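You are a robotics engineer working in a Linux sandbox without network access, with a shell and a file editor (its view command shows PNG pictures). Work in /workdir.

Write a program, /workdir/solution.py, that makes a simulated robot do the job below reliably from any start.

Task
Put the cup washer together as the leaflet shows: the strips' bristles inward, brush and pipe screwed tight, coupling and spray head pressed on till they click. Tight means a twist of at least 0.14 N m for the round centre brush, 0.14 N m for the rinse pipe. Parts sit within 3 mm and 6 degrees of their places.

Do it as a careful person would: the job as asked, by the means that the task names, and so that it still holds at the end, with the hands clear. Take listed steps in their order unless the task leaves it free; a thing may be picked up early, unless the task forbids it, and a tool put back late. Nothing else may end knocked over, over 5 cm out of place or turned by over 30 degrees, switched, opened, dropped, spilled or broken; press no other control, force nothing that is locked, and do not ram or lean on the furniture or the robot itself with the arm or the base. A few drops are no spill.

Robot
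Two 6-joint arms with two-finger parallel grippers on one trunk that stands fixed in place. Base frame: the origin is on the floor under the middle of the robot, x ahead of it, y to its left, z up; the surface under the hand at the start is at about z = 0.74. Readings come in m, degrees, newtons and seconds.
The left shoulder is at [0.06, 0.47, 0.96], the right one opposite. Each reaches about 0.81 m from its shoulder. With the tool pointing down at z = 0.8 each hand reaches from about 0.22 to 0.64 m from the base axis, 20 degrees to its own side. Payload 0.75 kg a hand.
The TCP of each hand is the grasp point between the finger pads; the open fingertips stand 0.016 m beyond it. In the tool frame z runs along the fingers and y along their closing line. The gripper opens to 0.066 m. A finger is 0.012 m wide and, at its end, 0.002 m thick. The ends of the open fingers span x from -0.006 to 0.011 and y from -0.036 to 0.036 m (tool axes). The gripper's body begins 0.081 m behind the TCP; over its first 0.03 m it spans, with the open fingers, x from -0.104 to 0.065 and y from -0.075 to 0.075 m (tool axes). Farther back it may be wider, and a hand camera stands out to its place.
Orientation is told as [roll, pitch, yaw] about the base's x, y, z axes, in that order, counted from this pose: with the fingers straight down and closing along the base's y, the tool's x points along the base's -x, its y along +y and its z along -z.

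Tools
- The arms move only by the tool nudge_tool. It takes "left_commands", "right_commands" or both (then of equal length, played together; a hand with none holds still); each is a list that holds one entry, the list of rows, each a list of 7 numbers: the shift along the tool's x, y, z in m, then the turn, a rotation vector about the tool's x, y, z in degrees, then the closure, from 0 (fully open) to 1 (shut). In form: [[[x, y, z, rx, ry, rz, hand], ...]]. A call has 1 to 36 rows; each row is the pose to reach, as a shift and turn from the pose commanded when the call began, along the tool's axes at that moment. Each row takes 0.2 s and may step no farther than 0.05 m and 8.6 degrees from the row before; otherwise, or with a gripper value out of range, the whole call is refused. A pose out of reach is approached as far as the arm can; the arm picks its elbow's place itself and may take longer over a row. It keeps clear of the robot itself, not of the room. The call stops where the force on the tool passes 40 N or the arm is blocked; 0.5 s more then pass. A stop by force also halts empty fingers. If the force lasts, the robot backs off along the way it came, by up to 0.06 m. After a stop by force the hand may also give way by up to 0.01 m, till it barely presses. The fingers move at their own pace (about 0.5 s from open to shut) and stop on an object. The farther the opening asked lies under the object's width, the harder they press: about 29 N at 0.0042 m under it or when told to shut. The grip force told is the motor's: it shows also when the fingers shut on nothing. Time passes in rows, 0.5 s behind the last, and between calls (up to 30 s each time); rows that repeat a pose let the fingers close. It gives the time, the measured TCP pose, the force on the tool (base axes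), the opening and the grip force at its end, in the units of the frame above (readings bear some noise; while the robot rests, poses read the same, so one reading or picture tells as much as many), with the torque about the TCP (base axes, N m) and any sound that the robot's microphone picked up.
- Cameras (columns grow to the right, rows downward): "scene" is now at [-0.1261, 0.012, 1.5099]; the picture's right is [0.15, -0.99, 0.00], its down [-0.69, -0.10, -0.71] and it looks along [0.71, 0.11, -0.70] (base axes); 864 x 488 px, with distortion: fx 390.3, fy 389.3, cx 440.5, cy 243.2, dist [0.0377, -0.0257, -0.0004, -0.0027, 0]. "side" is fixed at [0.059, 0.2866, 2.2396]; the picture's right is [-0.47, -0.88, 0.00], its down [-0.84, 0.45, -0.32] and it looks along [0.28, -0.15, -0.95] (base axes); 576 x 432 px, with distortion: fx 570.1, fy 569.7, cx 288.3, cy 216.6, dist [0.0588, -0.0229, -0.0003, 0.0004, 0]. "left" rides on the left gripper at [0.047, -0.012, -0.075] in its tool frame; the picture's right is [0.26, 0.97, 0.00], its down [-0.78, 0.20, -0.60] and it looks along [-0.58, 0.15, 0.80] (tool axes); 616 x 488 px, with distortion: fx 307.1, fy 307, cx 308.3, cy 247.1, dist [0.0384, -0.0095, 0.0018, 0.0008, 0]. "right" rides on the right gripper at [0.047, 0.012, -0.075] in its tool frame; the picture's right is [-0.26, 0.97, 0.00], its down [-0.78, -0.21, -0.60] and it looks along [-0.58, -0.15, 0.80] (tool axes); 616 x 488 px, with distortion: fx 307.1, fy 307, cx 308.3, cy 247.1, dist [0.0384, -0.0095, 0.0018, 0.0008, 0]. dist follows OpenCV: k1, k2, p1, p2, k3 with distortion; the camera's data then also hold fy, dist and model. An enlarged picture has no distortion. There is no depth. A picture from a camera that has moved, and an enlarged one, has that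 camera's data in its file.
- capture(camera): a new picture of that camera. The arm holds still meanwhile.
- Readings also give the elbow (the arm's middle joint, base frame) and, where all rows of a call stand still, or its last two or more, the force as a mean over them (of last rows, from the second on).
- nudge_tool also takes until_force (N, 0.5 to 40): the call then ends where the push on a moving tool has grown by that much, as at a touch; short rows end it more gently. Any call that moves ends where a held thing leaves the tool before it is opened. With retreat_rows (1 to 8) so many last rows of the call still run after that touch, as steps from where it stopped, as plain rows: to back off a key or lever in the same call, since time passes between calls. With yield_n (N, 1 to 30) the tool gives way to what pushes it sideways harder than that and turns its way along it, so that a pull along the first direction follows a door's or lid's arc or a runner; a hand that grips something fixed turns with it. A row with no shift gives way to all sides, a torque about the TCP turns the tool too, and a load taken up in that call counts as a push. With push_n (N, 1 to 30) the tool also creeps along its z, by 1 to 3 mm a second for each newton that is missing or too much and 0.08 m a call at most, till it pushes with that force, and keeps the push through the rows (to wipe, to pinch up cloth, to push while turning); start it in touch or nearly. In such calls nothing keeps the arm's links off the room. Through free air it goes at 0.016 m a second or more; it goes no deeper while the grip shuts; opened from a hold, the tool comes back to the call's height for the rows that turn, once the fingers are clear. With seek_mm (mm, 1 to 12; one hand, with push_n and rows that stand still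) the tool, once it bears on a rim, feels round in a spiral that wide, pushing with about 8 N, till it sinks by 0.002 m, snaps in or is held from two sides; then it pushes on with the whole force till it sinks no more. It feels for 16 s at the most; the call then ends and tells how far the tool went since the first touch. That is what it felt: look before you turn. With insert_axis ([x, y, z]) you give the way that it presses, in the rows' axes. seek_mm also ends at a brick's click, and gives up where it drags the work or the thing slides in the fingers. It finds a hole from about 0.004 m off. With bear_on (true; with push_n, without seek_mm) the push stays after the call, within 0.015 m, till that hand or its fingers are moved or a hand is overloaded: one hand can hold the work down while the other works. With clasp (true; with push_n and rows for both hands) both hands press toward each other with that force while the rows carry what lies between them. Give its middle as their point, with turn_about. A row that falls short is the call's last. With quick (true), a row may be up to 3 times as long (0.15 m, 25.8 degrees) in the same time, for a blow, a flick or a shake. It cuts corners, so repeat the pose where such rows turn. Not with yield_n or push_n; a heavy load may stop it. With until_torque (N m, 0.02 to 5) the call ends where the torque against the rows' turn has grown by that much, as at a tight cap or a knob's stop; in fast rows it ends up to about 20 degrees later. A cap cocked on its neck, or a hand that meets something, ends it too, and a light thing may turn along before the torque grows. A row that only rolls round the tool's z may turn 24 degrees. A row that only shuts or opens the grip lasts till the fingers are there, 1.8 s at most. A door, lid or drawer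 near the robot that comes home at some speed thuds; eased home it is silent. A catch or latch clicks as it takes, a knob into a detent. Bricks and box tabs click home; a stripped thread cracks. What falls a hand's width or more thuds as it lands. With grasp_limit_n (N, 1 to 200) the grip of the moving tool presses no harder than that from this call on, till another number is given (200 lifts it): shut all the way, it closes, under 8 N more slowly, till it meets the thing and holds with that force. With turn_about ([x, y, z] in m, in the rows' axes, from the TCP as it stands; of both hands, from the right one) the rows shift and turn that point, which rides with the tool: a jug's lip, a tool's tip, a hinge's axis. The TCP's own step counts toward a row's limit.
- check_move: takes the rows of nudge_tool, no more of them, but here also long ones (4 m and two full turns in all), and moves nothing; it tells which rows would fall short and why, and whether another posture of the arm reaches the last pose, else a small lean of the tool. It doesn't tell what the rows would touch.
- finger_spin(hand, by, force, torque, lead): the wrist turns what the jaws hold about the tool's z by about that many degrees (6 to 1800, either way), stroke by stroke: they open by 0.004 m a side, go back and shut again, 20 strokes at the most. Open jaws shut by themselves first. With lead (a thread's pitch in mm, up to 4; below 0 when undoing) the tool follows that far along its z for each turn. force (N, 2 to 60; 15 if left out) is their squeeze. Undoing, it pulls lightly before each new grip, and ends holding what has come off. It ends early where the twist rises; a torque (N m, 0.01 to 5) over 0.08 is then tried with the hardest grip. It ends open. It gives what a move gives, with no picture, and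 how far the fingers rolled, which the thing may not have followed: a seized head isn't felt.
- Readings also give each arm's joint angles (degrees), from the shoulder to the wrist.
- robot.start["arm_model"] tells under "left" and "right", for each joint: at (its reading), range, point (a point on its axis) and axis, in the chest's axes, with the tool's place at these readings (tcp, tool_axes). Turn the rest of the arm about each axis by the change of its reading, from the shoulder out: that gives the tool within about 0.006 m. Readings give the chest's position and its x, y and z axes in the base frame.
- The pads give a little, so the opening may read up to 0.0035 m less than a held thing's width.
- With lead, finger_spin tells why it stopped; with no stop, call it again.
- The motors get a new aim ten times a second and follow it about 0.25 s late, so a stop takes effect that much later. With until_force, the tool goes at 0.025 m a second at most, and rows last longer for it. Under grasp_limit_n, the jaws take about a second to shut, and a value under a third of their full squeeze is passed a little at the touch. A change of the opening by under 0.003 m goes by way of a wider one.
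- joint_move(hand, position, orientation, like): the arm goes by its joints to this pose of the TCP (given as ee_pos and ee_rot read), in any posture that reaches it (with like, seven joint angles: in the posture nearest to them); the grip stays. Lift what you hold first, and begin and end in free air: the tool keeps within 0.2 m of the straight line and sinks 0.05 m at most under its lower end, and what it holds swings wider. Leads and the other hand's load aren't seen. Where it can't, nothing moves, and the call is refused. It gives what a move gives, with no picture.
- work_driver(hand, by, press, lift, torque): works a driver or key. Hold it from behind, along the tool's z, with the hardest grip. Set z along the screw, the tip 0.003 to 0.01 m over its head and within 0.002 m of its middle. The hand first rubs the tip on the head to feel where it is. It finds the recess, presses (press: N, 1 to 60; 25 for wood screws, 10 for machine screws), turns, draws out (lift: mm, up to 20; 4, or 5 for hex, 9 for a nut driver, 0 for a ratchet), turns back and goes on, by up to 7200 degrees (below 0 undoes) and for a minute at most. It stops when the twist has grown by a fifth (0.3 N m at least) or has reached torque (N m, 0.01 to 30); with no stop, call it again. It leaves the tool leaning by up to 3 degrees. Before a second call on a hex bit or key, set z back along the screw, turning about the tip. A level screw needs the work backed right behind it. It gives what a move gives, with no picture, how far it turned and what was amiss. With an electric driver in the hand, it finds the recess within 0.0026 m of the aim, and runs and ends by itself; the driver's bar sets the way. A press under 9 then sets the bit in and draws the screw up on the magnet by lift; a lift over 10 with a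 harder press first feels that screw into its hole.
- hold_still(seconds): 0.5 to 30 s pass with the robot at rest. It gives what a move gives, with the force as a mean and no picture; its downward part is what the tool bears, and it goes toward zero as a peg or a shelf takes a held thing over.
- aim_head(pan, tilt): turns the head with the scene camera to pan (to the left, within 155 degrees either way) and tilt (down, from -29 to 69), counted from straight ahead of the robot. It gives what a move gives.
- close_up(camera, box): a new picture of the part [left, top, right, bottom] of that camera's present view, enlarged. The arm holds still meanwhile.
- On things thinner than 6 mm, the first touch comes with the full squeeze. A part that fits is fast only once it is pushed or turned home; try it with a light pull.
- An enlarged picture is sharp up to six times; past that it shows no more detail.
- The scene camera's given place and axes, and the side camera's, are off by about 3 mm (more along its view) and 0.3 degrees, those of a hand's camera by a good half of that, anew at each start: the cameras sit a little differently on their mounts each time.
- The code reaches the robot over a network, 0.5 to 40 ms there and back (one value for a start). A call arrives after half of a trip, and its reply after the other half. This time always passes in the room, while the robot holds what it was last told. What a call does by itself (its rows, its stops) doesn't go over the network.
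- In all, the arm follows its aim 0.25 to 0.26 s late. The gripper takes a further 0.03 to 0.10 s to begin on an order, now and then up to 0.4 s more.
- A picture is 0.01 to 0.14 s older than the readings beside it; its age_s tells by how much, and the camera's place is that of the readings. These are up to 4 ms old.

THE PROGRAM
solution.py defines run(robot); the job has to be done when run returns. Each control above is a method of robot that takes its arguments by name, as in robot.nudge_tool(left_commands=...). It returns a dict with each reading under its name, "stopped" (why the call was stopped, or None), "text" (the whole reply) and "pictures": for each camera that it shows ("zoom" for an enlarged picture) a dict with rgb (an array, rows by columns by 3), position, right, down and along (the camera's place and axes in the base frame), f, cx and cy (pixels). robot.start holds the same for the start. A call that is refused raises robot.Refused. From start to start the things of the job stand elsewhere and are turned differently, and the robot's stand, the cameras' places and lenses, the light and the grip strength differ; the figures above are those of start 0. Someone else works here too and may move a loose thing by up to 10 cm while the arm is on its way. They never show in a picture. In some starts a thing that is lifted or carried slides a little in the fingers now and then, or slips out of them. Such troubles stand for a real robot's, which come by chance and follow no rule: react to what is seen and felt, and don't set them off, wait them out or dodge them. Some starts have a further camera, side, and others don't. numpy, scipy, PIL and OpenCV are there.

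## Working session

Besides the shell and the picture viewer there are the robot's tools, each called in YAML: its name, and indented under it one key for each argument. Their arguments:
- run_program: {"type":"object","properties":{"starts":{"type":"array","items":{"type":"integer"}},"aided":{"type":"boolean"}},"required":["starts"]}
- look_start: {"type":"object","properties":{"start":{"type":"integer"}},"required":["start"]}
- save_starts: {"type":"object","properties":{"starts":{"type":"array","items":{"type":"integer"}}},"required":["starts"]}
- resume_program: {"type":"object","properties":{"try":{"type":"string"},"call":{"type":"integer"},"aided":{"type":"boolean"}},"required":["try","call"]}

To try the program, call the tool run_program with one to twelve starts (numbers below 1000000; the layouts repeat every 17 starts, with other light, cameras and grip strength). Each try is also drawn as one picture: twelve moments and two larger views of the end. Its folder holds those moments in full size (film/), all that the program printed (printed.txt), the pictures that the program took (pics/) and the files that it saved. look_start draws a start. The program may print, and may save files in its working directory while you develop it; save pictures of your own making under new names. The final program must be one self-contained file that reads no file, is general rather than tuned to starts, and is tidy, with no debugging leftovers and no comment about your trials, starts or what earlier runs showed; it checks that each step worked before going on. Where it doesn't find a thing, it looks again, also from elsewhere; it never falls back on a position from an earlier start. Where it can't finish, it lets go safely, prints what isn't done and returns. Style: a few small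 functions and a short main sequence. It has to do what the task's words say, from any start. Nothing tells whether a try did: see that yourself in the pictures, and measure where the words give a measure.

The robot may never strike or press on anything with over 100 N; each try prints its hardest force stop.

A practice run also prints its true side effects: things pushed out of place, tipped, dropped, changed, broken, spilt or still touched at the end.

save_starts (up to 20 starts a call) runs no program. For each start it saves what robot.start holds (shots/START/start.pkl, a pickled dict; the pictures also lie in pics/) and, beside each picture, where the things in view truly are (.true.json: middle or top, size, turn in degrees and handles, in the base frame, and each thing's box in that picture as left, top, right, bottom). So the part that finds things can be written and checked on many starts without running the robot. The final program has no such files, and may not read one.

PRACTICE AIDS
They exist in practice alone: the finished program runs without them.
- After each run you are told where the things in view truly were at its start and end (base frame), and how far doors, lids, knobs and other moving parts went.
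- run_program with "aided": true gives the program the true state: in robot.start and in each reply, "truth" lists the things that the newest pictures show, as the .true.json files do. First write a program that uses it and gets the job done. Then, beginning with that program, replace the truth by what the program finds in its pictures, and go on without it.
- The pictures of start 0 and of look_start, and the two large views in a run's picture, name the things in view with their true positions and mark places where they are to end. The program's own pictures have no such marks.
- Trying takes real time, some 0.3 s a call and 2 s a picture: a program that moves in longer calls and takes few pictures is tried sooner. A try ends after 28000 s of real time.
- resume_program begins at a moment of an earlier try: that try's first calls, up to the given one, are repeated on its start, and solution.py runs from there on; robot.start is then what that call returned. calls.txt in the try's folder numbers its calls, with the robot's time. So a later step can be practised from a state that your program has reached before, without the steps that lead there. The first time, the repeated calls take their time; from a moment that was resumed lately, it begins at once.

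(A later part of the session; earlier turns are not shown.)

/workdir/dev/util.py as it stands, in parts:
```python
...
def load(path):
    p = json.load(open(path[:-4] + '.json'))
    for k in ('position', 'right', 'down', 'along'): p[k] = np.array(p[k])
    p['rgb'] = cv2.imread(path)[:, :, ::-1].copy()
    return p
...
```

```bash
cd /workdir; ls; ls dev runs
```

```text
dev
pics
runs
shots
solution.py
start0
view
dev:
10_geometry.py
20_fit.py
30_kin.py
base.py
calib_washer.py
e1.py
e2.py
e3.py
err.pkl
errmodel.py
ident.py
mont.py
util.py

runs:
001_start0
003_start0
004_start0
005_start0
006_start1
006_start2
006_start3
006_start5
```

```bash
cd /workdir/dev; cat 10_geometry.py 20_fit.py 30_kin.py base.py
```

```text
"""Assemble the cup washer as its leaflet shows."""
import itertools

import cv2
import numpy as np
from scipy.spatial.transform import Rotation

MM = 0.001
TABLE = 0.74
UP = np.array([0.0, 0.0, 1.0])


# ---------------------------------------------------------------- poses (4 x 4 matrices)

def turn(x=0.0, y=0.0, z=0.0):
    """The pose that turns by this rotation vector, in degrees."""
    pose = np.eye(4)
    pose[:3, :3] = cv2.Rodrigues(np.radians([x, y, z]))[0]
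    return pose


def shift(x=0.0, y=0.0, z=0.0):
    pose = np.eye(4)
    pose[:3, 3] = x, y, z
    return pose


def inv(pose):
    out = np.eye(4)
    out[:3, :3] = pose[:3, :3].T
    out[:3, 3] = -out[:3, :3] @ pose[:3, 3]
    return out


def apply(pose, points):
    return np.asarray(points) @ pose[:3, :3].T + pose[:3, 3]


def rotvec(pose):
    return Rotation.from_matrix(pose[:3, :3]).as_rotvec(degrees=True)


def twist(step, pivot):
    """The motion that turns by step[3:] degrees about pivot and shifts by step[:3]."""
    return shift(*(pivot + step[:3])) @ turn(*step[3:]) @ shift(*-pivot)


def gap(start, end):
    """Shift and turn, in base axes, that lead from one pose to another."""
    return np.r_[end[:3, 3] - start[:3, 3], rotvec(end @ inv(start))]


def bearing(vector):
    return np.degrees(np.arctan2(vector[1], vector[0]))


def wrap(angle, period=360.0):
    return (angle + period / 2) % period - period / 2


def norm(vector):
    return np.linalg.norm(vector, axis=-1)


def unit(vector):
    return vector / (norm(vector)[..., None] + 1e-12)


# ---------------------------------------------------------------- fitting shapes to pictures

class Shape:
    """Edges and solids of a thing in its own frame. The builders take millimetres."""

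    def __init__(self):
        self.samples = np.zeros((0, 7))
        self.tubes, self.boxes = [], []

    def _add(self, points, tangents, radius):
        for r in {radius, -radius}:
            rows = np.c_[points * MM, tangents, np.full(len(points), r * MM)]
            self.samples = np.vstack([self.samples, rows])
        return self

    def circle(self, r, z, at=(0, 0), fillet=0.0):
        a = np.linspace(0, 2 * np.pi, int(24 + 1.5 * r), endpoint=False)
        points = np.c_[at[0] + r * np.cos(a), at[1] + r * np.sin(a), z + 0 * a]
        return self._add(points, np.c_[-np.sin(a), np.cos(a), 0 * a], fillet)

    def line(self, start, end, radius=0.0):
        """A straight edge; with a radius, the two outlines of a rod."""
        way = np.subtract(end, start, dtype=float)
        count = int(2 + 2 * np.sqrt(norm(way)))
        points = start + np.outer((np.arange(count) + 0.5) / count, way)
        return self._add(points, np.tile(unit(way), (count, 1)), radius)

    def tube(self, r, low, high, at=(0, 0), bore=0.0, outline=True):
        self.tubes.append(np.array([*at, r, bore, low, high]) * MM)
        return self.line((*at, low + 1), (*at, high - 1), r) if outline else self

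    def box(self, low, high, yaw=0.0):
        self.boxes.append((turn(z=-yaw)[:3, :3], np.array(low) * MM, np.array(high) * MM))
        return self

    def outline(self, eye):
        """Points and tangents of all edges as they would be seen from eye."""
        points, tangents, radius = self.samples[:, :3], self.samples[:, 3:6], self.samples[:, 6:]
        across = unit(np.cross(tangents, eye - points))
        toward = np.cross(across, tangents)
        sine = radius / np.maximum(np.abs(((eye - points) * toward).sum(1)), 2 * np.abs(radius[:, 0]) + 1e-6)[:, None]
        return points + radius * (across * np.sqrt(1 - sine ** 2) + toward * sine), tangents

    def hides(self, points, eye, slack=1.2 * MM):
        """Which points lie behind the solids, seen from eye."""
        way = unit(eye - points) + 1e-9
        depth = np.zeros(len(points))
        for x, y, r, bore, low, high in self.tubes:
            ends = np.sort((np.array([low, high]) - points[:, 2:]) / way[:, 2:], 1).clip(0)
            offset, flat = points[:, :2] - (x, y), (way[:, :2] ** 2).sum(1)
            middle = -(offset * way[:, :2]).sum(1) / flat
            for radius, sign in ((r - 0.2 * MM, 1), (bore and bore + 0.2 * MM, -1)):
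                half = np.sqrt(np.maximum(middle ** 2 - ((offset ** 2).sum(1) - radius ** 2) / flat, 0))
                depth += sign * (np.minimum(ends[:, 1], middle + half) - np.maximum(ends[:, 0], middle - half)).clip(0)
        for axes, low, high in self.boxes:
            ends = (np.array([low, high])[:, None] - points @ axes.T) / (way @ axes.T)
            depth += (ends.max(0).min(1) - ends.min(0).max(1).clip(0)).clip(0)
        return depth > slack


class View:
    """A picture without distortion and the pose of its camera (x right, y down, z along)."""

    def __init__(self, picture):
        self.f, self.centre = picture["f"], np.array([picture["cx"], picture["cy"]])
        self.rgb = np.ascontiguousarray(picture["rgb"], np.uint8)
        if picture.get("dist") is not None:
            lens = np.array([[self.f, 0, self.centre[0]], [0, self.f, self.centre[1]], [0, 0, 1]])
            bent = lens.copy()
            bent[1, 1] = picture.get("fy", self.f)
            self.rgb = cv2.undistort(self.rgb, bent, np.array(picture["dist"], float), None, lens)
        self.size = np.array(self.rgb.shape[1::-1])
        self.pose = shift(*picture["position"])
        self.pose[:3, :3] = Rotation.from_matrix(np.c_[picture["right"], picture["down"], picture["along"]]).as_matrix()
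        self.mask = np.zeros(self.rgb.shape[:2], np.uint8)
        self._blurred = {}

    def project(self, points):
        local = apply(inv(self.pose), points)
        return self.f * local[..., :2] / np.maximum(local[..., 2:], 1e-3) + self.centre

    def rays(self, pixels):
        flat = (np.asarray(pixels, float) - self.centre) / self.f
        return np.concatenate([flat, np.ones_like(flat[..., :1])], -1) @ self.pose[:3, :3].T

    def on_plane(self, pixels, z):
        rays, eye = self.rays(pixels), self.pose[:3, 3]
        return eye + rays * (z - eye[2]) / np.minimum(rays[..., 2:], -1e-3)

    def shows(self, pixels, margin=5):
        inside = ((pixels > margin) & (pixels < self.size - 1 - margin)).all(-1)
        spots = np.clip(pixels, 0, self.size - 1).astype(int)
        return inside & (self.mask[spots[..., 1], spots[..., 0]] == 0)

    def colours(self, pixels, blur=0.7):
        if blur not in self._blurred:
            self._blurred[blur] = cv2.GaussianBlur(self.rgb.astype(np.float32), (0, 0), blur)
        return cv2.remap(self._blurred[blur], pixels.astype(np.float32), None, cv2.INTER_LINEAR,
                         borderMode=cv2.BORDER_REPLICATE)

    def contrast(self, pixels, normals, blur):
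        """How sharply the colour changes across the normals, between 0 and 1."""
        reach = normals * max(blur, 0.8)
        a, b = self.colours(pixels + reach, blur), self.colours(pixels - reach, blur)
        step = norm(a - b) / np.sqrt(norm(a + b) + 60)
        return step / (step + 1.0)


def visible_edges(shape, pose, view, others=()):
    """Places, pixels and picture normals of the shape's edges that the view shows."""
    eye = view.pose[:3, 3]
    points, tangents = shape.outline(apply(inv(pose), eye))
    points, tangents = apply(pose, points), tangents @ pose[:3, :3].T
    pixels = view.project(points)
    keep = np.flatnonzero(view.shows(pixels))
    for body, place in ((shape, pose), *others):
        keep = keep[~body.hides(apply(inv(place), points[keep]), apply(inv(place), eye))]
    along = unit(view.project(points[keep] + tangents[keep] * 1e-4) - pixels[keep])
    return points[keep], pixels[keep], along[:, ::-1] * (1, -1), keep


def edge_offsets(view, pixels, normals, spread):
    """How far along its normal each edge is found in the picture, and with what weight."""
    blur = float(np.clip(round(spread / 3), 0.7, 2))
    steps = np.arange(-2.5 * spread - 1.5, 2.5 * spread + 1.6, blur * 0.7)
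    rows = pixels[:, None] + steps[:, None] * normals[:, None]
    side = normals[:, None, ::-1] * (1.5, -1.5) * blur
    power = sum(view.contrast(rows + k * side, normals[:, None], blur) for k in (-1, 0, 1)) / 3
    before, here, after = power[:, :-2], power[:, 1:-1], power[:, 2:]
    peaks = steps[1:-1] + (steps[1] - steps[0]) * (after - before) / (2 * np.maximum(2 * here - before - after, 1e-6))
    weight = ((here > before) & (here >= after)) * here ** 3 * np.exp(-0.5 * (peaks / spread) ** 2)
    total = weight.sum(1)
    return (weight * peaks).sum(1) / (total + 1e-9), total / (total + 0.015)


def fit(shape, pose, views, sigma, pivot=None, others=(), spreads=(6, 4, 3, 2, 1.5, 1, 1), prior=None):
    """Move the shape till its edges lie on those in the views.

    sigma tells how far (m, degrees; base axes, about pivot) the truth may be from prior.
    Returns the pose and the share of the visible edges that were found.
    """
    prior = pose if prior is None else prior
    pivot = prior[:3, 3] if pivot is None else pivot
    moved = pose @ inv(prior)
    state = np.r_[apply(moved, pivot) - pivot, rotvec(moved)]
    stiffness = np.diag(1 / np.maximum(sigma, 1e-7) ** 2)
    share = 0.0
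    for spread in spreads:
        matrix, pull, found, count = stiffness.copy(), -stiffness @ state, 0.0, 0
        for view in views:
            points, pixels, normals, _ = visible_edges(shape, pose, view, others)
            if len(points) == 0:
                continue
            offsets, weight = edge_offsets(view, pixels, normals, spread)
            local = apply(inv(view.pose), points)
            slope = np.c_[normals, -(normals * local[:, :2]).sum(1) / local[:, 2]] * view.f / local[:, 2:]
            slope = slope @ view.pose[:3, :3].T
            jacobian = np.c_[slope, np.radians(np.cross(points - pivot - state[:3], slope))]
            found, count = found + (weight * (np.abs(offsets) < 1.2)).sum(), count + len(points)
            weight = weight / (1 + (offsets / spread) ** 2) / (spread ** 2 * (1 + len(points) / 60))
            matrix += jacobian.T @ (jacobian * weight[:, None])
            pull += jacobian.T @ (offsets * weight)
        state = state + np.linalg.solve(matrix, pull)
        pose, share = twist(state, pivot) @ prior, found / max(count, 40)
    return pose, share


def best_shifts(shape, pose, view, reach, others=(), count=3):
    """The shifts in the picture, up to reach pixels, at which the shape's edges match best."""
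    _, pixels, normals, _ = visible_edges(shape, pose, view, others)
    if len(pixels) < 10:
        return []
    pick = np.linspace(0, len(pixels) - 1, min(len(pixels), 300)).astype(int)
    steps = np.arange(-reach, reach + 1, 2.0)
    grid = np.stack(np.meshgrid(steps, steps), -1).reshape(-1, 2)
    spots = pixels[pick] + grid[:, None]
    across = view.contrast(spots, normals[pick][None], 1.5)
    along = view.contrast(spots, normals[pick][None, :, ::-1] * (1, -1), 1.5)
    score = ((across - 0.7 * along) * view.shows(spots)).mean(1)
    shifts = []
    for _ in range(count):
        shifts.append(grid[score.argmax()])
        score[norm(grid - shifts[-1]) < 7] = -1
    return shifts


# ---------------------------------------------------------------- the arms' kinematics

SHOULDER = {"left": np.array([0.06, 0.47, 0.96]), "right": np.array([0.06, -0.47, 0.96])}
UPPER, FORE, HAND, CRANK = 0.3059, 0.3, 0.1997, 11.31
DOWN = turn(y=180)
LOWEST, HIGHEST = np.array([-170, -95, 20, -170, -100, -170]), np.array([170, 67, 165, 170, 122, 170])


def chain(side, q):
    """The frames after each of the six joints, and that of the TCP."""
    links = (shift(*SHOULDER[side]) @ turn(z=q[0]), turn(y=q[1] + CRANK), shift(z=UPPER) @ turn(y=q[2] - CRANK),
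             turn(z=q[3]), shift(z=FORE) @ turn(y=q[4]), turn(z=q[5]), shift(z=HAND))
    return list(itertools.accumulate(links, np.matmul))


def forward(side, q):
    return chain(side, q)[-1]


def inverse(side, pose):
    """Joint angles (degrees, elbow up) for a TCP pose; a pose too far gives a straight elbow."""
    wrist = pose[:3, 3] - HAND * pose[:3, 2] - SHOULDER[side]
    far = min(norm(wrist), UPPER + FORE - 1e-6)
    inner = np.degrees(np.arccos(np.clip((UPPER ** 2 + far ** 2 - FORE ** 2) / (2 * UPPER * far), -1, 1)))
    bend = np.degrees(np.arccos(np.clip((far ** 2 - UPPER ** 2 - FORE ** 2) / (2 * UPPER * FORE), -1, 1)))
    q = [bearing(wrist), bearing([wrist[2], norm(wrist[:2])]) - inner - CRANK, bend + CRANK]
    rest = (turn(z=q[0]) @ turn(y=q[1] + q[2]))[:3, :3].T @ pose[:3, :3]
    return np.array(q + [bearing(rest[:2, 2]), np.degrees(np.arccos(np.clip(rest[2, 2], -1, 1))),
                         bearing([-rest[2, 0], rest[2, 1]])])


def jacobian(side, q):
    """Shift (m) and turn (rad) of the TCP for a radian of each joint."""
    *frames, tcp = chain(side, q)
    axes = np.array([frame[:3, k] for frame, k in zip(frames, (2, 1, 1, 2, 1, 2))])
    return np.c_[np.cross(axes, tcp[:3, 3] - np.array(frames)[:, :3, 3]), axes].T


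def pose_read(reply, side):
    pose = shift(*reply[side + "_ee_pos"])
    pose[:3, :3] = Rotation.from_euler("xyz", reply[side + "_ee_rot"], degrees=True).as_matrix()
    return pose @ DOWN


import pickle
import numpy as np
import cv2
from scipy.spatial.transform import Rotation as Rot

DOWN = np.diag([-1.0, 1.0, -1.0])
def rv(v): return Rot.from_rotvec(v).as_matrix()
def rz(deg): return rv([0, 0, np.radians(deg)])
def from_rpy(rpy): return Rot.from_euler('xyz', rpy, degrees=True).as_matrix() @ DOWN
def to_rpy(R): return Rot.from_matrix(R @ DOWN).as_euler('xyz', degrees=True)
SH = {'left': np.array([0.06, 0.47, 0.96]), 'right': np.array([0.06, -0.47, 0.96])}
def lean(side, p, tilt, roll=0.0, heading=None):
    d = np.asarray(p) - SH[side]
    h = np.degrees(np.arctan2(d[1], d[0])) if heading is None else heading
    return rz(h) @ rv([0, -np.radians(tilt), 0]) @ rz(roll) @ DOWN

class Log:
    def __init__(self, robot):
        self.robot, self.start, self.Refused, self.log = robot, robot.start, robot.Refused, []
        self.last = robot.start
        self.add('start', {}, robot.start)
    def add(self, name, kw, r):
        d = {k: v for k, v in r.items() if k != 'pictures'}
        d['pictures'] = {c: {k: v for k, v in p.items() if k != 'rgb'} for c, p in (r.get('pictures') or {}).items()}
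        self.log.append((name, kw, d))
        if 'left_ee_pos' in r: self.last = r
    def __getattr__(self, name):
        def call(**kw):
            r = getattr(self.robot, name)(**kw)
            self.add(name, kw, r)
            return r
        return call
    def save(self):
        pickle.dump(self.log, open('log.pkl', 'wb'))

class Arm:
    def __init__(self, robot, side):
        self.r, self.side, self.grip = robot, side, 0.0
        self.p, self.R = self.read()
    def read(self):
        return np.array(self.r.last[self.side + '_ee_pos']), from_rpy(self.r.last[self.side + '_ee_rot'])
    def jump(self, p, R):
        r = self.r.joint_move(hand=self.side, position=list(map(float, p)), orientation=list(map(float, to_rpy(R))))
        self.p, self.R = np.array(p, float), R
        return r
    def go(self, p, R=None, step=0.03, turn=6.0, hold=0, **kw):
        R = self.R if R is None else R
        d = self.R.T @ (np.asarray(p) - self.p)
        w = Rot.from_matrix(self.R.T @ R).as_rotvec(degrees=True)
        n = int(min(36 - hold, max(1, np.ceil(np.linalg.norm(d) / step), np.ceil(np.linalg.norm(w) / turn))))
        rows = [[*map(float, d * k / n), *map(float, w * k / n), self.grip] for k in list(range(1, n + 1)) + [n] * hold]
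        r = self.r.nudge_tool(**{self.side + '_commands': [rows]}, **kw)
        self.p, self.R = np.array(p, float), R
        return r
    def show(self, tag=''):
        p, R = self.read(); L = self.r.last; s = self.side
        print(tag, 't', L['t'], 'pos', p, 'err mm', np.round((p - self.p) * 1e3, 1), 'rot err', np.round(Rot.from_matrix(R @ self.R.T).as_rotvec(degrees=True), 1),
              'F', L[s + '_contact_force'], 'M', L[s + '_moment'], 'w', L[s + '_gripper_width'], 'q', L[s + '_joint angles'], L['stopped'])

def truth(r, name):
    return [t for t in r['truth'] if t['name'] == name]

def project(pic, P):
    d = np.asarray(P) - pic['position']
    z = d @ pic['along']
    return np.array([pic['cx'] + pic['f'] * (d @ pic['right']) / z, pic['cy'] + pic['f'] * (d @ pic['down']) / z]), z
def zoom_at(robot, cam, pic, P, half):
    (u, v), z = project(pic, P); H, W = pic['rgb'].shape[:2]
    h = max(half * pic['f'] / z, H / 12); w = h * W / H
    u, v = np.clip(u, w, W - w), np.clip(v, h, H - h)
    return robot.close_up(camera=cam, box=[int(u - w), int(v - h), int(u + w), int(v + h)])
```

```bash
cd /workdir/dev; cat calib_washer.py util.py ident.py mont.py e3.py; ls ../runs/001_start0/pics ../runs/005_start0/pics ../runs/006_start1/pics ../view
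```

```text
import sys; sys.path.insert(0,'/workdir/dev')
from util import *
exec(open('dev/10_geometry.py').read()); exec(open('dev/20_fit.py').read())
D=dict(top=32,bot=6,hx=148,hy=80,fil=4,potx=-64,potr=63,poti=58.5,rim=154,cx=22,cy=-54,cr=16,ci=13,cz=43,sx=120,sy=-52,sr=18.5,si=16,sz=40,
 bx=72,br=13,bz=44,stz=58,str_=3.5,nx=120,ny=54,nr=13,nz=38,ntr=5.5,ntz=58,ribi=13,ribo=15.5,lipo=44.5,lipi=47,lipy=9.5,back=56,ribz=153,hubr=13,hubz=40,hubtz=54,floor=36)
def washer(d):
    globals().update(d); s=Shape(); n0=[]; 
    def tag(n): n0.append((n,len(s.samples)))
    X,Y=hx-fil,hy-fil
    for z in (top-fil,bot+fil):
        for a,b in (((-X,-Y),(X,-Y)),((X,-Y),(X,Y)),((X,Y),(-X,Y)),((-X,Y),(-X,-Y))): s.line((*a,z),(*b,z),fil)
    s.box((-hx+1.3,-hy+1.3,bot+1.3),(hx-1.3,hy-1.3,top-1.3))
    p=(potx,0); s.tube(potr,top,rim,p,poti).circle(potr,rim,p).circle(poti,rim,p).circle(potr,top,p)
    for at,r,i,z in (((cx,cy),cr,ci,cz),((sx,sy),sr,si,sz)):
        s.tube(r,top,z,at,i).circle(r,z,at).circle(i,z,at).circle(r,top,at)
    at=(bx,0); s.tube(br,top,bz,at).circle(br,bz,at).circle(br,top,at).tube(4.6,bz,stz-2,at).circle(str_,stz,at)
    at=(nx,ny); s.tube(nr,top,nz,at).circle(nr,nz,at).circle(nr,top,at).tube(7.3,nz,ntz-3,at).circle(ntr,ntz,at)
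    s.circle(hubr,hubz,p).circle(2.7,hubtz,p)
    for k in range(4):
        T=shift(potx*MM,0,0)@turn(z=45+90*k); f=lambda x,y,z: apply(T,np.array([x,y,z])*MM)/MM
        for g in (1,-1):
            s.line(f(lipi,g*ribi,ribz),f(back,g*ribi,ribz)).line(f(lipo,g*ribo,ribz),f(back,g*ribo,ribz)).line(f(lipo,g*lipy,ribz),f(lipo,g*ribo,ribz))
    return s
def draw(view,items,name,scale=1):
    im=cv2.resize(view.rgb[:,:,::-1],None,fx=scale,fy=scale,interpolation=cv2.INTER_CUBIC)
    for sh,pose in items:
        _,px,_,_=visible_edges(sh,pose,view,[i for i in items if i[0] is not sh])
        for u,v in (px+0.5)*scale-0.5: cv2.circle(im,(int(u*16),int(v*16)),12,(0,0,255),-1,cv2.LINE_AA,4)
    cv2.imwrite(name,im)
def maskdark(v):
    g=cv2.GaussianBlur(v.rgb,(0,0),2).astype(int); m=((g.max(2)<75)&(g[...,2]-g[...,0]<8)).astype(np.uint8)
    v.mask=cv2.dilate(cv2.morphologyEx(m,cv2.MORPH_OPEN,np.ones((7,7))),np.ones((11,11)))
def lock(sh,W,v,reach=44):
    best=None
    for roll in (-3,0,3):
        base=v.pose@turn(z=roll)@inv(v.pose)@W
        for du,dv in best_shifts(sh,base,v,reach,count=2):
            p=v.pose@turn(-np.degrees(dv/v.f),np.degrees(du/v.f),0)@inv(v.pose)@base
            p,q=fit(sh,p,[v],np.r_[[.01]*3,[4]*3],pivot=v.pose[:3,3],prior=W,spreads=(8,8,6,6,4,4,3,3,2,2,1.5,1))
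            if best is None or q>best[1]: best=(p,q)
    return best
if __name__=='__main__':
    W=shift(0.483,0.097,0.74)@turn(z=-178)
    files=['runs/005_start0/pics/%s.png'%n for n in ('003_zoom','004_zoom','005_zoom','014_left','019_left','023_left','027_left','034_left')]+['runs/003_start0/pics/%03d_left.png'%n for n in (5,62,64,67,69,71,73,76)]
    views=[View(load(f)) for f in files]; sh=washer(D); poses=[]
    for v,f in zip(views,files):
        if 'left' in f: maskdark(v)
        p,q=lock(sh,W,v); poses.append(p); print(f[-12:],round(q,2),np.round(gap(v.pose,W@inv(p)@v.pose)*[1e3,1e3,1e3,1,1,1],1))
    keys=[k for k in D if k not in('hx','floor','rim','hy')]
    for it,spread in enumerate((4,4,4,3,3,3,2,2,2,1.5,1.5,1.5,1,1,1)):
        sh=washer(D); n=len(keys); N=n+6*len(views); H=np.eye(N)*1e-3; H[:n,:n]=np.eye(n)*.5; b=np.zeros(N)
        pert=[]
        for k in keys:
            s2=washer({**D,k:D[k]+1e-4}); 
            if len(s2.samples)!=len(sh.samples): s2=washer({**D,k:D[k]-1e-4}); pert.append((s2,-1e-4))
            else: pert.append((s2,1e-4))
        for i,(v,p) in enumerate(zip(views,poses)):
            pts,px,nr_,keep=visible_edges(sh,p,v); off,w=edge_offsets(v,px,nr_,spread); w=w/(1+(off/spread)**2)/spread**2
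            J=np.zeros((len(px),N)); eye=apply(inv(p),v.pose[:3,3])
            for j,(s2,e) in enumerate(pert):
                if len(s2.samples)==len(sh.samples): J[:,j]=((v.project(apply(p,s2.outline(eye)[0][keep]))-px)*nr_).sum(1)/e
            for j in range(6):
                e=np.eye(6)[j]*(1e-6 if j<3 else 1e-3); J[:,n+6*i+j]=((v.project(apply(twist(e,p[:3,3]),pts))-px)*nr_).sum(1)/1e-3
            H+=J.T@(J*w[:,None]); b+=J.T@(off*w)
        x=np.linalg.solve(H,b)
        for j,k in enumerate(keys): D[k]+=x[j]
        poses=[twist(x[n+6*i:n+6*i+6]*[1e-3,1e-3,1e-3,1,1,1],p[:3,3])@p for i,p in enumerate(poses)]
    print({k:round(float(x),1) for k,x in D.items()}); sh=washer(D)
    for i,(v,f) in enumerate(zip(views,files)):
        p,q=fit(sh,poses[i],[v],np.r_[[.01]*3,[4]*3],pivot=v.pose[:3,3],prior=W); print(f[-12:],round(q,2),np.round(gap(v.pose,W@inv(p)@v.pose)*[1e3,1e3,1e3,1,1,1],1)); draw(v,[(sh,p)],f'view/w{i}.png')
import json, pickle, glob, os, sys
import numpy as np, cv2
def load(path):
    p = json.load(open(path[:-4] + '.json'))
    for k in ('position', 'right', 'down', 'along'): p[k] = np.array(p[k])
    p['rgb'] = cv2.imread(path)[:, :, ::-1].copy()
    return p
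def unproj(p, u, v, z):
    d = p['right'] * (u - p['cx']) / p['f'] + p['down'] * (v - p['cy']) / p['f'] + p['along']
    t = (z - p['position'][2]) / d[2]
    return p['position'] + t * d, t / p['f']
import sys; sys.path.insert(0,'/workdir/dev')
from util import *
np.set_printoptions(precision=3,suppress=True,linewidth=200)
exec(open('dev/10_geometry.py').read()); exec(open('dev/30_kin.py').read())
def replay(run):
    L=pickle.load(open(run+'/log.pkl','rb')); cmd={}; prev={}; out=[]
    for name,kw,r in L:
        if 'left_ee_pos' not in r: continue
        for s in ('left','right'):
            q=inverse(s,pose_read(r,s))
            if name=='joint_move' and kw['hand']==s: cmd[s]=pose_read({s+'_ee_pos':kw['position'],s+'_ee_rot':kw['orientation']},s)
            if name=='nudge_tool' and s+'_commands' in kw and s in cmd:
                rows=kw[s+'_commands'][0]; row=rows[-1]; base=cmd[s]; cmd[s]=base@shift(*row[:3])@turn(*row[3:6])
                if r['stopped']: del cmd[s]
                else: out.append(dict(s=s,qc=inverse(s,cmd[s]),q=q,dq=q-prev[s],w=np.r_[r[s+'_contact_force'],r[s+'_moment']],n=len(rows),t=r['t']))
            prev[s]=q
    return out
def feats(s,q):
    fr=chain(s,q); axes=np.array([f[:3,k] for f,k in zip(fr,(2,1,1,2,1,2))])
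    vs=np.array([fr[1][:3,2],fr[2][:3,2],fr[6][:3,2],fr[6][:3,0]])
    return axes@np.cross(UP,vs).T
if __name__=='__main__':
  for run in sorted(glob.glob('runs/006*')):
    d=replay(run)
    for s in ('left','right'):
        e=[x for x in d if x['s']==s and x['n']<=5 and abs(x['dq']).max()<8 and abs(x['dq']).max()>1]
        line=''
        for j in range(6):
            g=[x for x in e if abs(x['dq'][j])>0.3]
            cols={0:[],1:[0,1,2],2:[1,2],3:[2],4:[2],5:[3]}[j]
            A=np.array([[np.sign(x['dq'][j]),*feats(s,x['q'])[j][cols]] for x in g]); b=np.array([(x['qc']-x['q'])[j] for x in g])
            c=np.linalg.lstsq(A,b,rcond=None)[0]; line+=f' |{c.round(2)} {np.std(b-A@c):.2f}'
        print(run[-6:],s[0],line)
  d=[x for run in sorted(glob.glob('runs/006*')) for x in replay(run)]
  e=[x for x in d if x['n']<=5 and 1<abs(x['dq']).max()<8]
  for j in range(6):
    g=[x for x in e if abs(x['dq'][j])>0.3]; F=np.array([feats(x['s'],x['q'])[j] for x in g]); sg=np.array([np.sign(x['dq'][j]) for x in g])
    cols={0:[],1:[0,1,2,3],2:[1,2,3],3:[2,3],4:[2,3],5:[3]}[j]
    b=np.array([(x['qc']-x['q'])[j] for x in g]); A=np.c_[sg,F[:,cols],np.ones(len(g))]; c=np.linalg.lstsq(A,b,rcond=None)[0]
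    sag=A[:,1:]@c[1:]; A2=np.c_[A,sg*abs(sag)]; c2=np.linalg.lstsq(A2,b,rcond=None)[0]
    tau=np.array([(jacobian(x['s'],x['q']).T@x['w'])[j] for x in g]); k=np.linalg.lstsq(np.c_[sg],tau,rcond=None)[0]
    print(j,c,round(np.std(b-A@c),3),'| load-dep',c2,round(np.std(b-A2@c2),3),'| tau fric',k,np.std(tau-sg*k).round(3))
  d=replay('runs/003_start0')[-14:]+replay('runs/005_start0')[-9:]
  for x in d: print((x['qc']-x['q']).round(2),(jacobian(x['s'],x['q']).T@x['w']).round(2))
import sys, cv2, numpy as np, os
# usage: mont.py out cols scale files...
out, cols, scale = sys.argv[1], int(sys.argv[2]), float(sys.argv[3])
ims = []
for f in sys.argv[4:]:
    im = cv2.imread(f)
    im = cv2.resize(im, None, fx=scale, fy=scale, interpolation=cv2.INTER_AREA if scale < 1 else cv2.INTER_CUBIC)
    cv2.putText(im, os.path.basename(f)[:-4], (4, 14), 0, 0.45, (0, 255, 255), 1)
    ims.append(im)
H, W = max(i.shape[0] for i in ims), max(i.shape[1] for i in ims)
rows = (len(ims) + cols - 1) // cols
M = np.zeros((rows * H, cols * W, 3), np.uint8)
for k, im in enumerate(ims):
    M[k // cols * H:k // cols * H + im.shape[0], k % cols * W:k % cols * W + im.shape[1]] = im
cv2.imwrite(out, M)
def run(robot):
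    robot = Log(robot)
    rng = np.random.default_rng(int(robot.start['left_ee_pos'][0] * 1e4))
    try:
        arms = {s: Arm(robot, s) for s in ('left', 'right')}
        w = truth(robot.start, 'blue cup washer')[0]
        c = np.array([*w['centre'][:2], 0.78])
        def park(s):
            p = [0.28, 0.55 * (1 if s == 'left' else -1), 1.05]; arms[s].jump(p, lean(s, p, 0))
        park('left'); park('right')
        robot.aim_head(pan=0, tilt=50)
        sc = robot.capture(camera='scene')['pictures']['scene']
        for y in (0.3, 0, -0.3): zoom_at(robot, 'scene', sc, [0.46, y, 0.78], 0.2)
        for s, a in arms.items():
            first = True
            for k in range(6):
                for _ in range(3000):
                    p = np.array([rng.uniform(0.28, 0.6), rng.uniform(-0.3, 0.3), rng.uniform(0.96, 1.03)])
                    R = lean(s, p, rng.uniform(0, 45), rng.uniform(-130, 130))
                    T = np.eye(4); T[:3, :3] = R; T[:3, 3] = p; q = inverse(s, T)
                    cam = p + R @ [0.047, 0, -0.075]; look = R @ [-0.58, 0.15 if s == 'left' else -0.15, 0.8]
                    if q[2] > 35 and q[4] > 25 and look @ (c - cam) / np.linalg.norm(c - cam) > 0.94 and (first or np.linalg.norm(Rot.from_matrix(R @ a.R.T).as_rotvec(degrees=True)) < 120 and abs(q[5] - q0[5]) < 130): break
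                else: continue
                q0 = q
                if first: a.jump(p, R); first = False; a.go(p, R, hold=2)
                else: a.go(p, R, hold=3, turn=8)
                robot.capture(camera=s)
                for j in range(2):
                    dq = rng.choice([-1, 1], 6) * np.array([1.5, 1.5, 3, 3, 3, 3])
                    T = forward(s, q + dq); a.go(T[:3, 3], T[:3, :3], hold=3)
                if k % 2: robot.capture(camera=s)
            park(s)
    finally:
        robot.save()
../runs/001_start0/pics:
000_left.json
000_left.png
000_right.json
000_right.png
000_scene.json
000_scene.png
000_side.json
000_side.png
001_zoom.json
001_zoom.png
002_zoom.json
002_zoom.png
003_zoom.json
003_zoom.png
004_zoom.json
004_zoom.png
005_zoom.json
005_zoom.png
006_zoom.json
006_zoom.png
007_zoom.json
007_zoom.png
008_zoom.json
008_zoom.png
009_zoom.json
009_zoom.png
010_zoom.json
010_zoom.png

../runs/005_start0/pics:
000_left.json
000_left.png
000_right.json
000_right.png
000_scene.json
000_scene.png
000_side.json
000_side.png
002_scene.json
002_scene.png
003_zoom.json
003_zoom.png
004_zoom.json
004_zoom.png
005_zoom.json
005_zoom.png
007_zoom.json
007_zoom.png
009_zoom.json
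009_zoom.png
014_left.json
014_left.png
015_zoom.json
015_zoom.png
016_zoom.json
016_zoom.png
019_left.json
019_left.png
020_zoom.json
020_zoom.png
023_left.json
023_left.png
027_left.json
027_left.png
028_zoom.json
028_zoom.png
029_zoom.json
029_zoom.png
034_left.json
034_left.png
046_scene.json
046_scene.png
048_scene.json
048_scene.png

../runs/006_start1/pics:
000_left.json
000_left.png
000_right.json
000_right.png
000_scene.json
000_scene.png
000_side.json
000_side.png
004_scene.json
004_scene.png
005_zoom.json
005_zoom.png
006_zoom.json
006_zoom.png
007_zoom.json
007_zoom.png
010_left.json
010_left.png
015_left.json
015_left.png
019_left.json
019_left.png
021_left.json
021_left.png
026_left.json
026_left.png
029_left.json
029_left.png
031_left.json
031_left.png
036_left.json
036_left.png
040_left.json
040_left.png
045_right.json
045_right.png
050_right.json
050_right.png
053_right.json
053_right.png
056_right.json
056_right.png
060_right.json
060_right.png
064_right.json
064_right.png
066_right.json
066_right.png
071_right.json
071_right.png
075_right.json
075_right.png

../view:
a.png
b.png
m0.png
m1.png
m2.png
w0.png
w1.png
w10.png
w11.png
w12.png
w13.png
w14.png
w15.png
w2.png
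w3.png
w4.png
w5.png
w6.png
w7.png
w8.png
w9.png
```

View /workdir/start0/pics/000_scene.png

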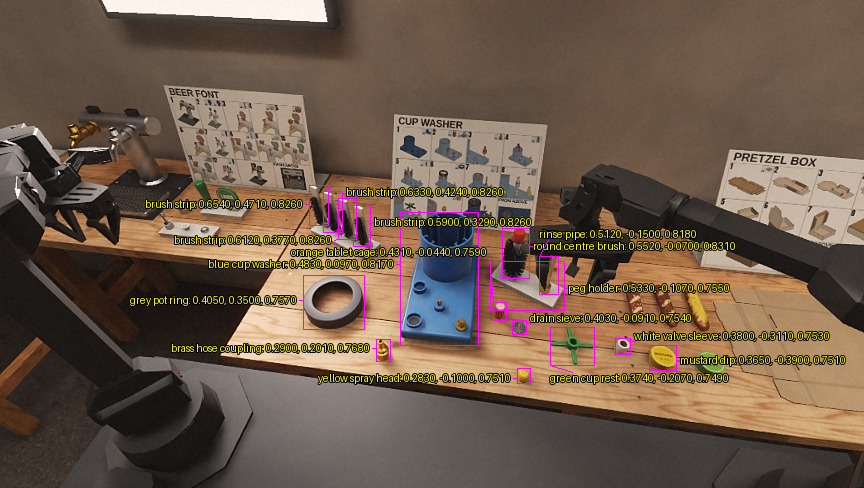

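```bash
cd /workdir; python3 dev/mont.py view/a.png 2 0.9 runs/001_start0/pics/00[1-6]_zoom.png; python3 dev/mont.py view/b.png 2 0.9 runs/001_start0/pics/00[7-9]_zoom.png runs/001_start0/pics/010_zoom.png; python3 - <<'E'
import json
t=json.load(open('/workdir/shots/0/pics/000_scene.true.json')) if False else None
import glob
print(glob.glob('/workdir/shots/0/*')+glob.glob('/workdir/shots/0/pics/*'))
E
```

```text
['/workdir/shots/0/start.pkl', '/workdir/shots/0/pics', '/workdir/shots/0/pics/000_scene.png', '/workdir/shots/0/pics/000_left.json', '/workdir/shots/0/pics/000_left.png', '/workdir/shots/0/pics/000_side.true.json', '/workdir/shots/0/pics/000_scene.json', '/workdir/shots/0/pics/000_scene.true.json', '/workdir/shots/0/pics/000_right.true.json', '/workdir/shots/0/pics/000_right.png', '/workdir/shots/0/pics/000_left.true.json', '/workdir/shots/0/pics/000_side.json', '/workdir/shots/0/pics/000_right.json', '/workdir/shots/0/pics/000_side.png']
```

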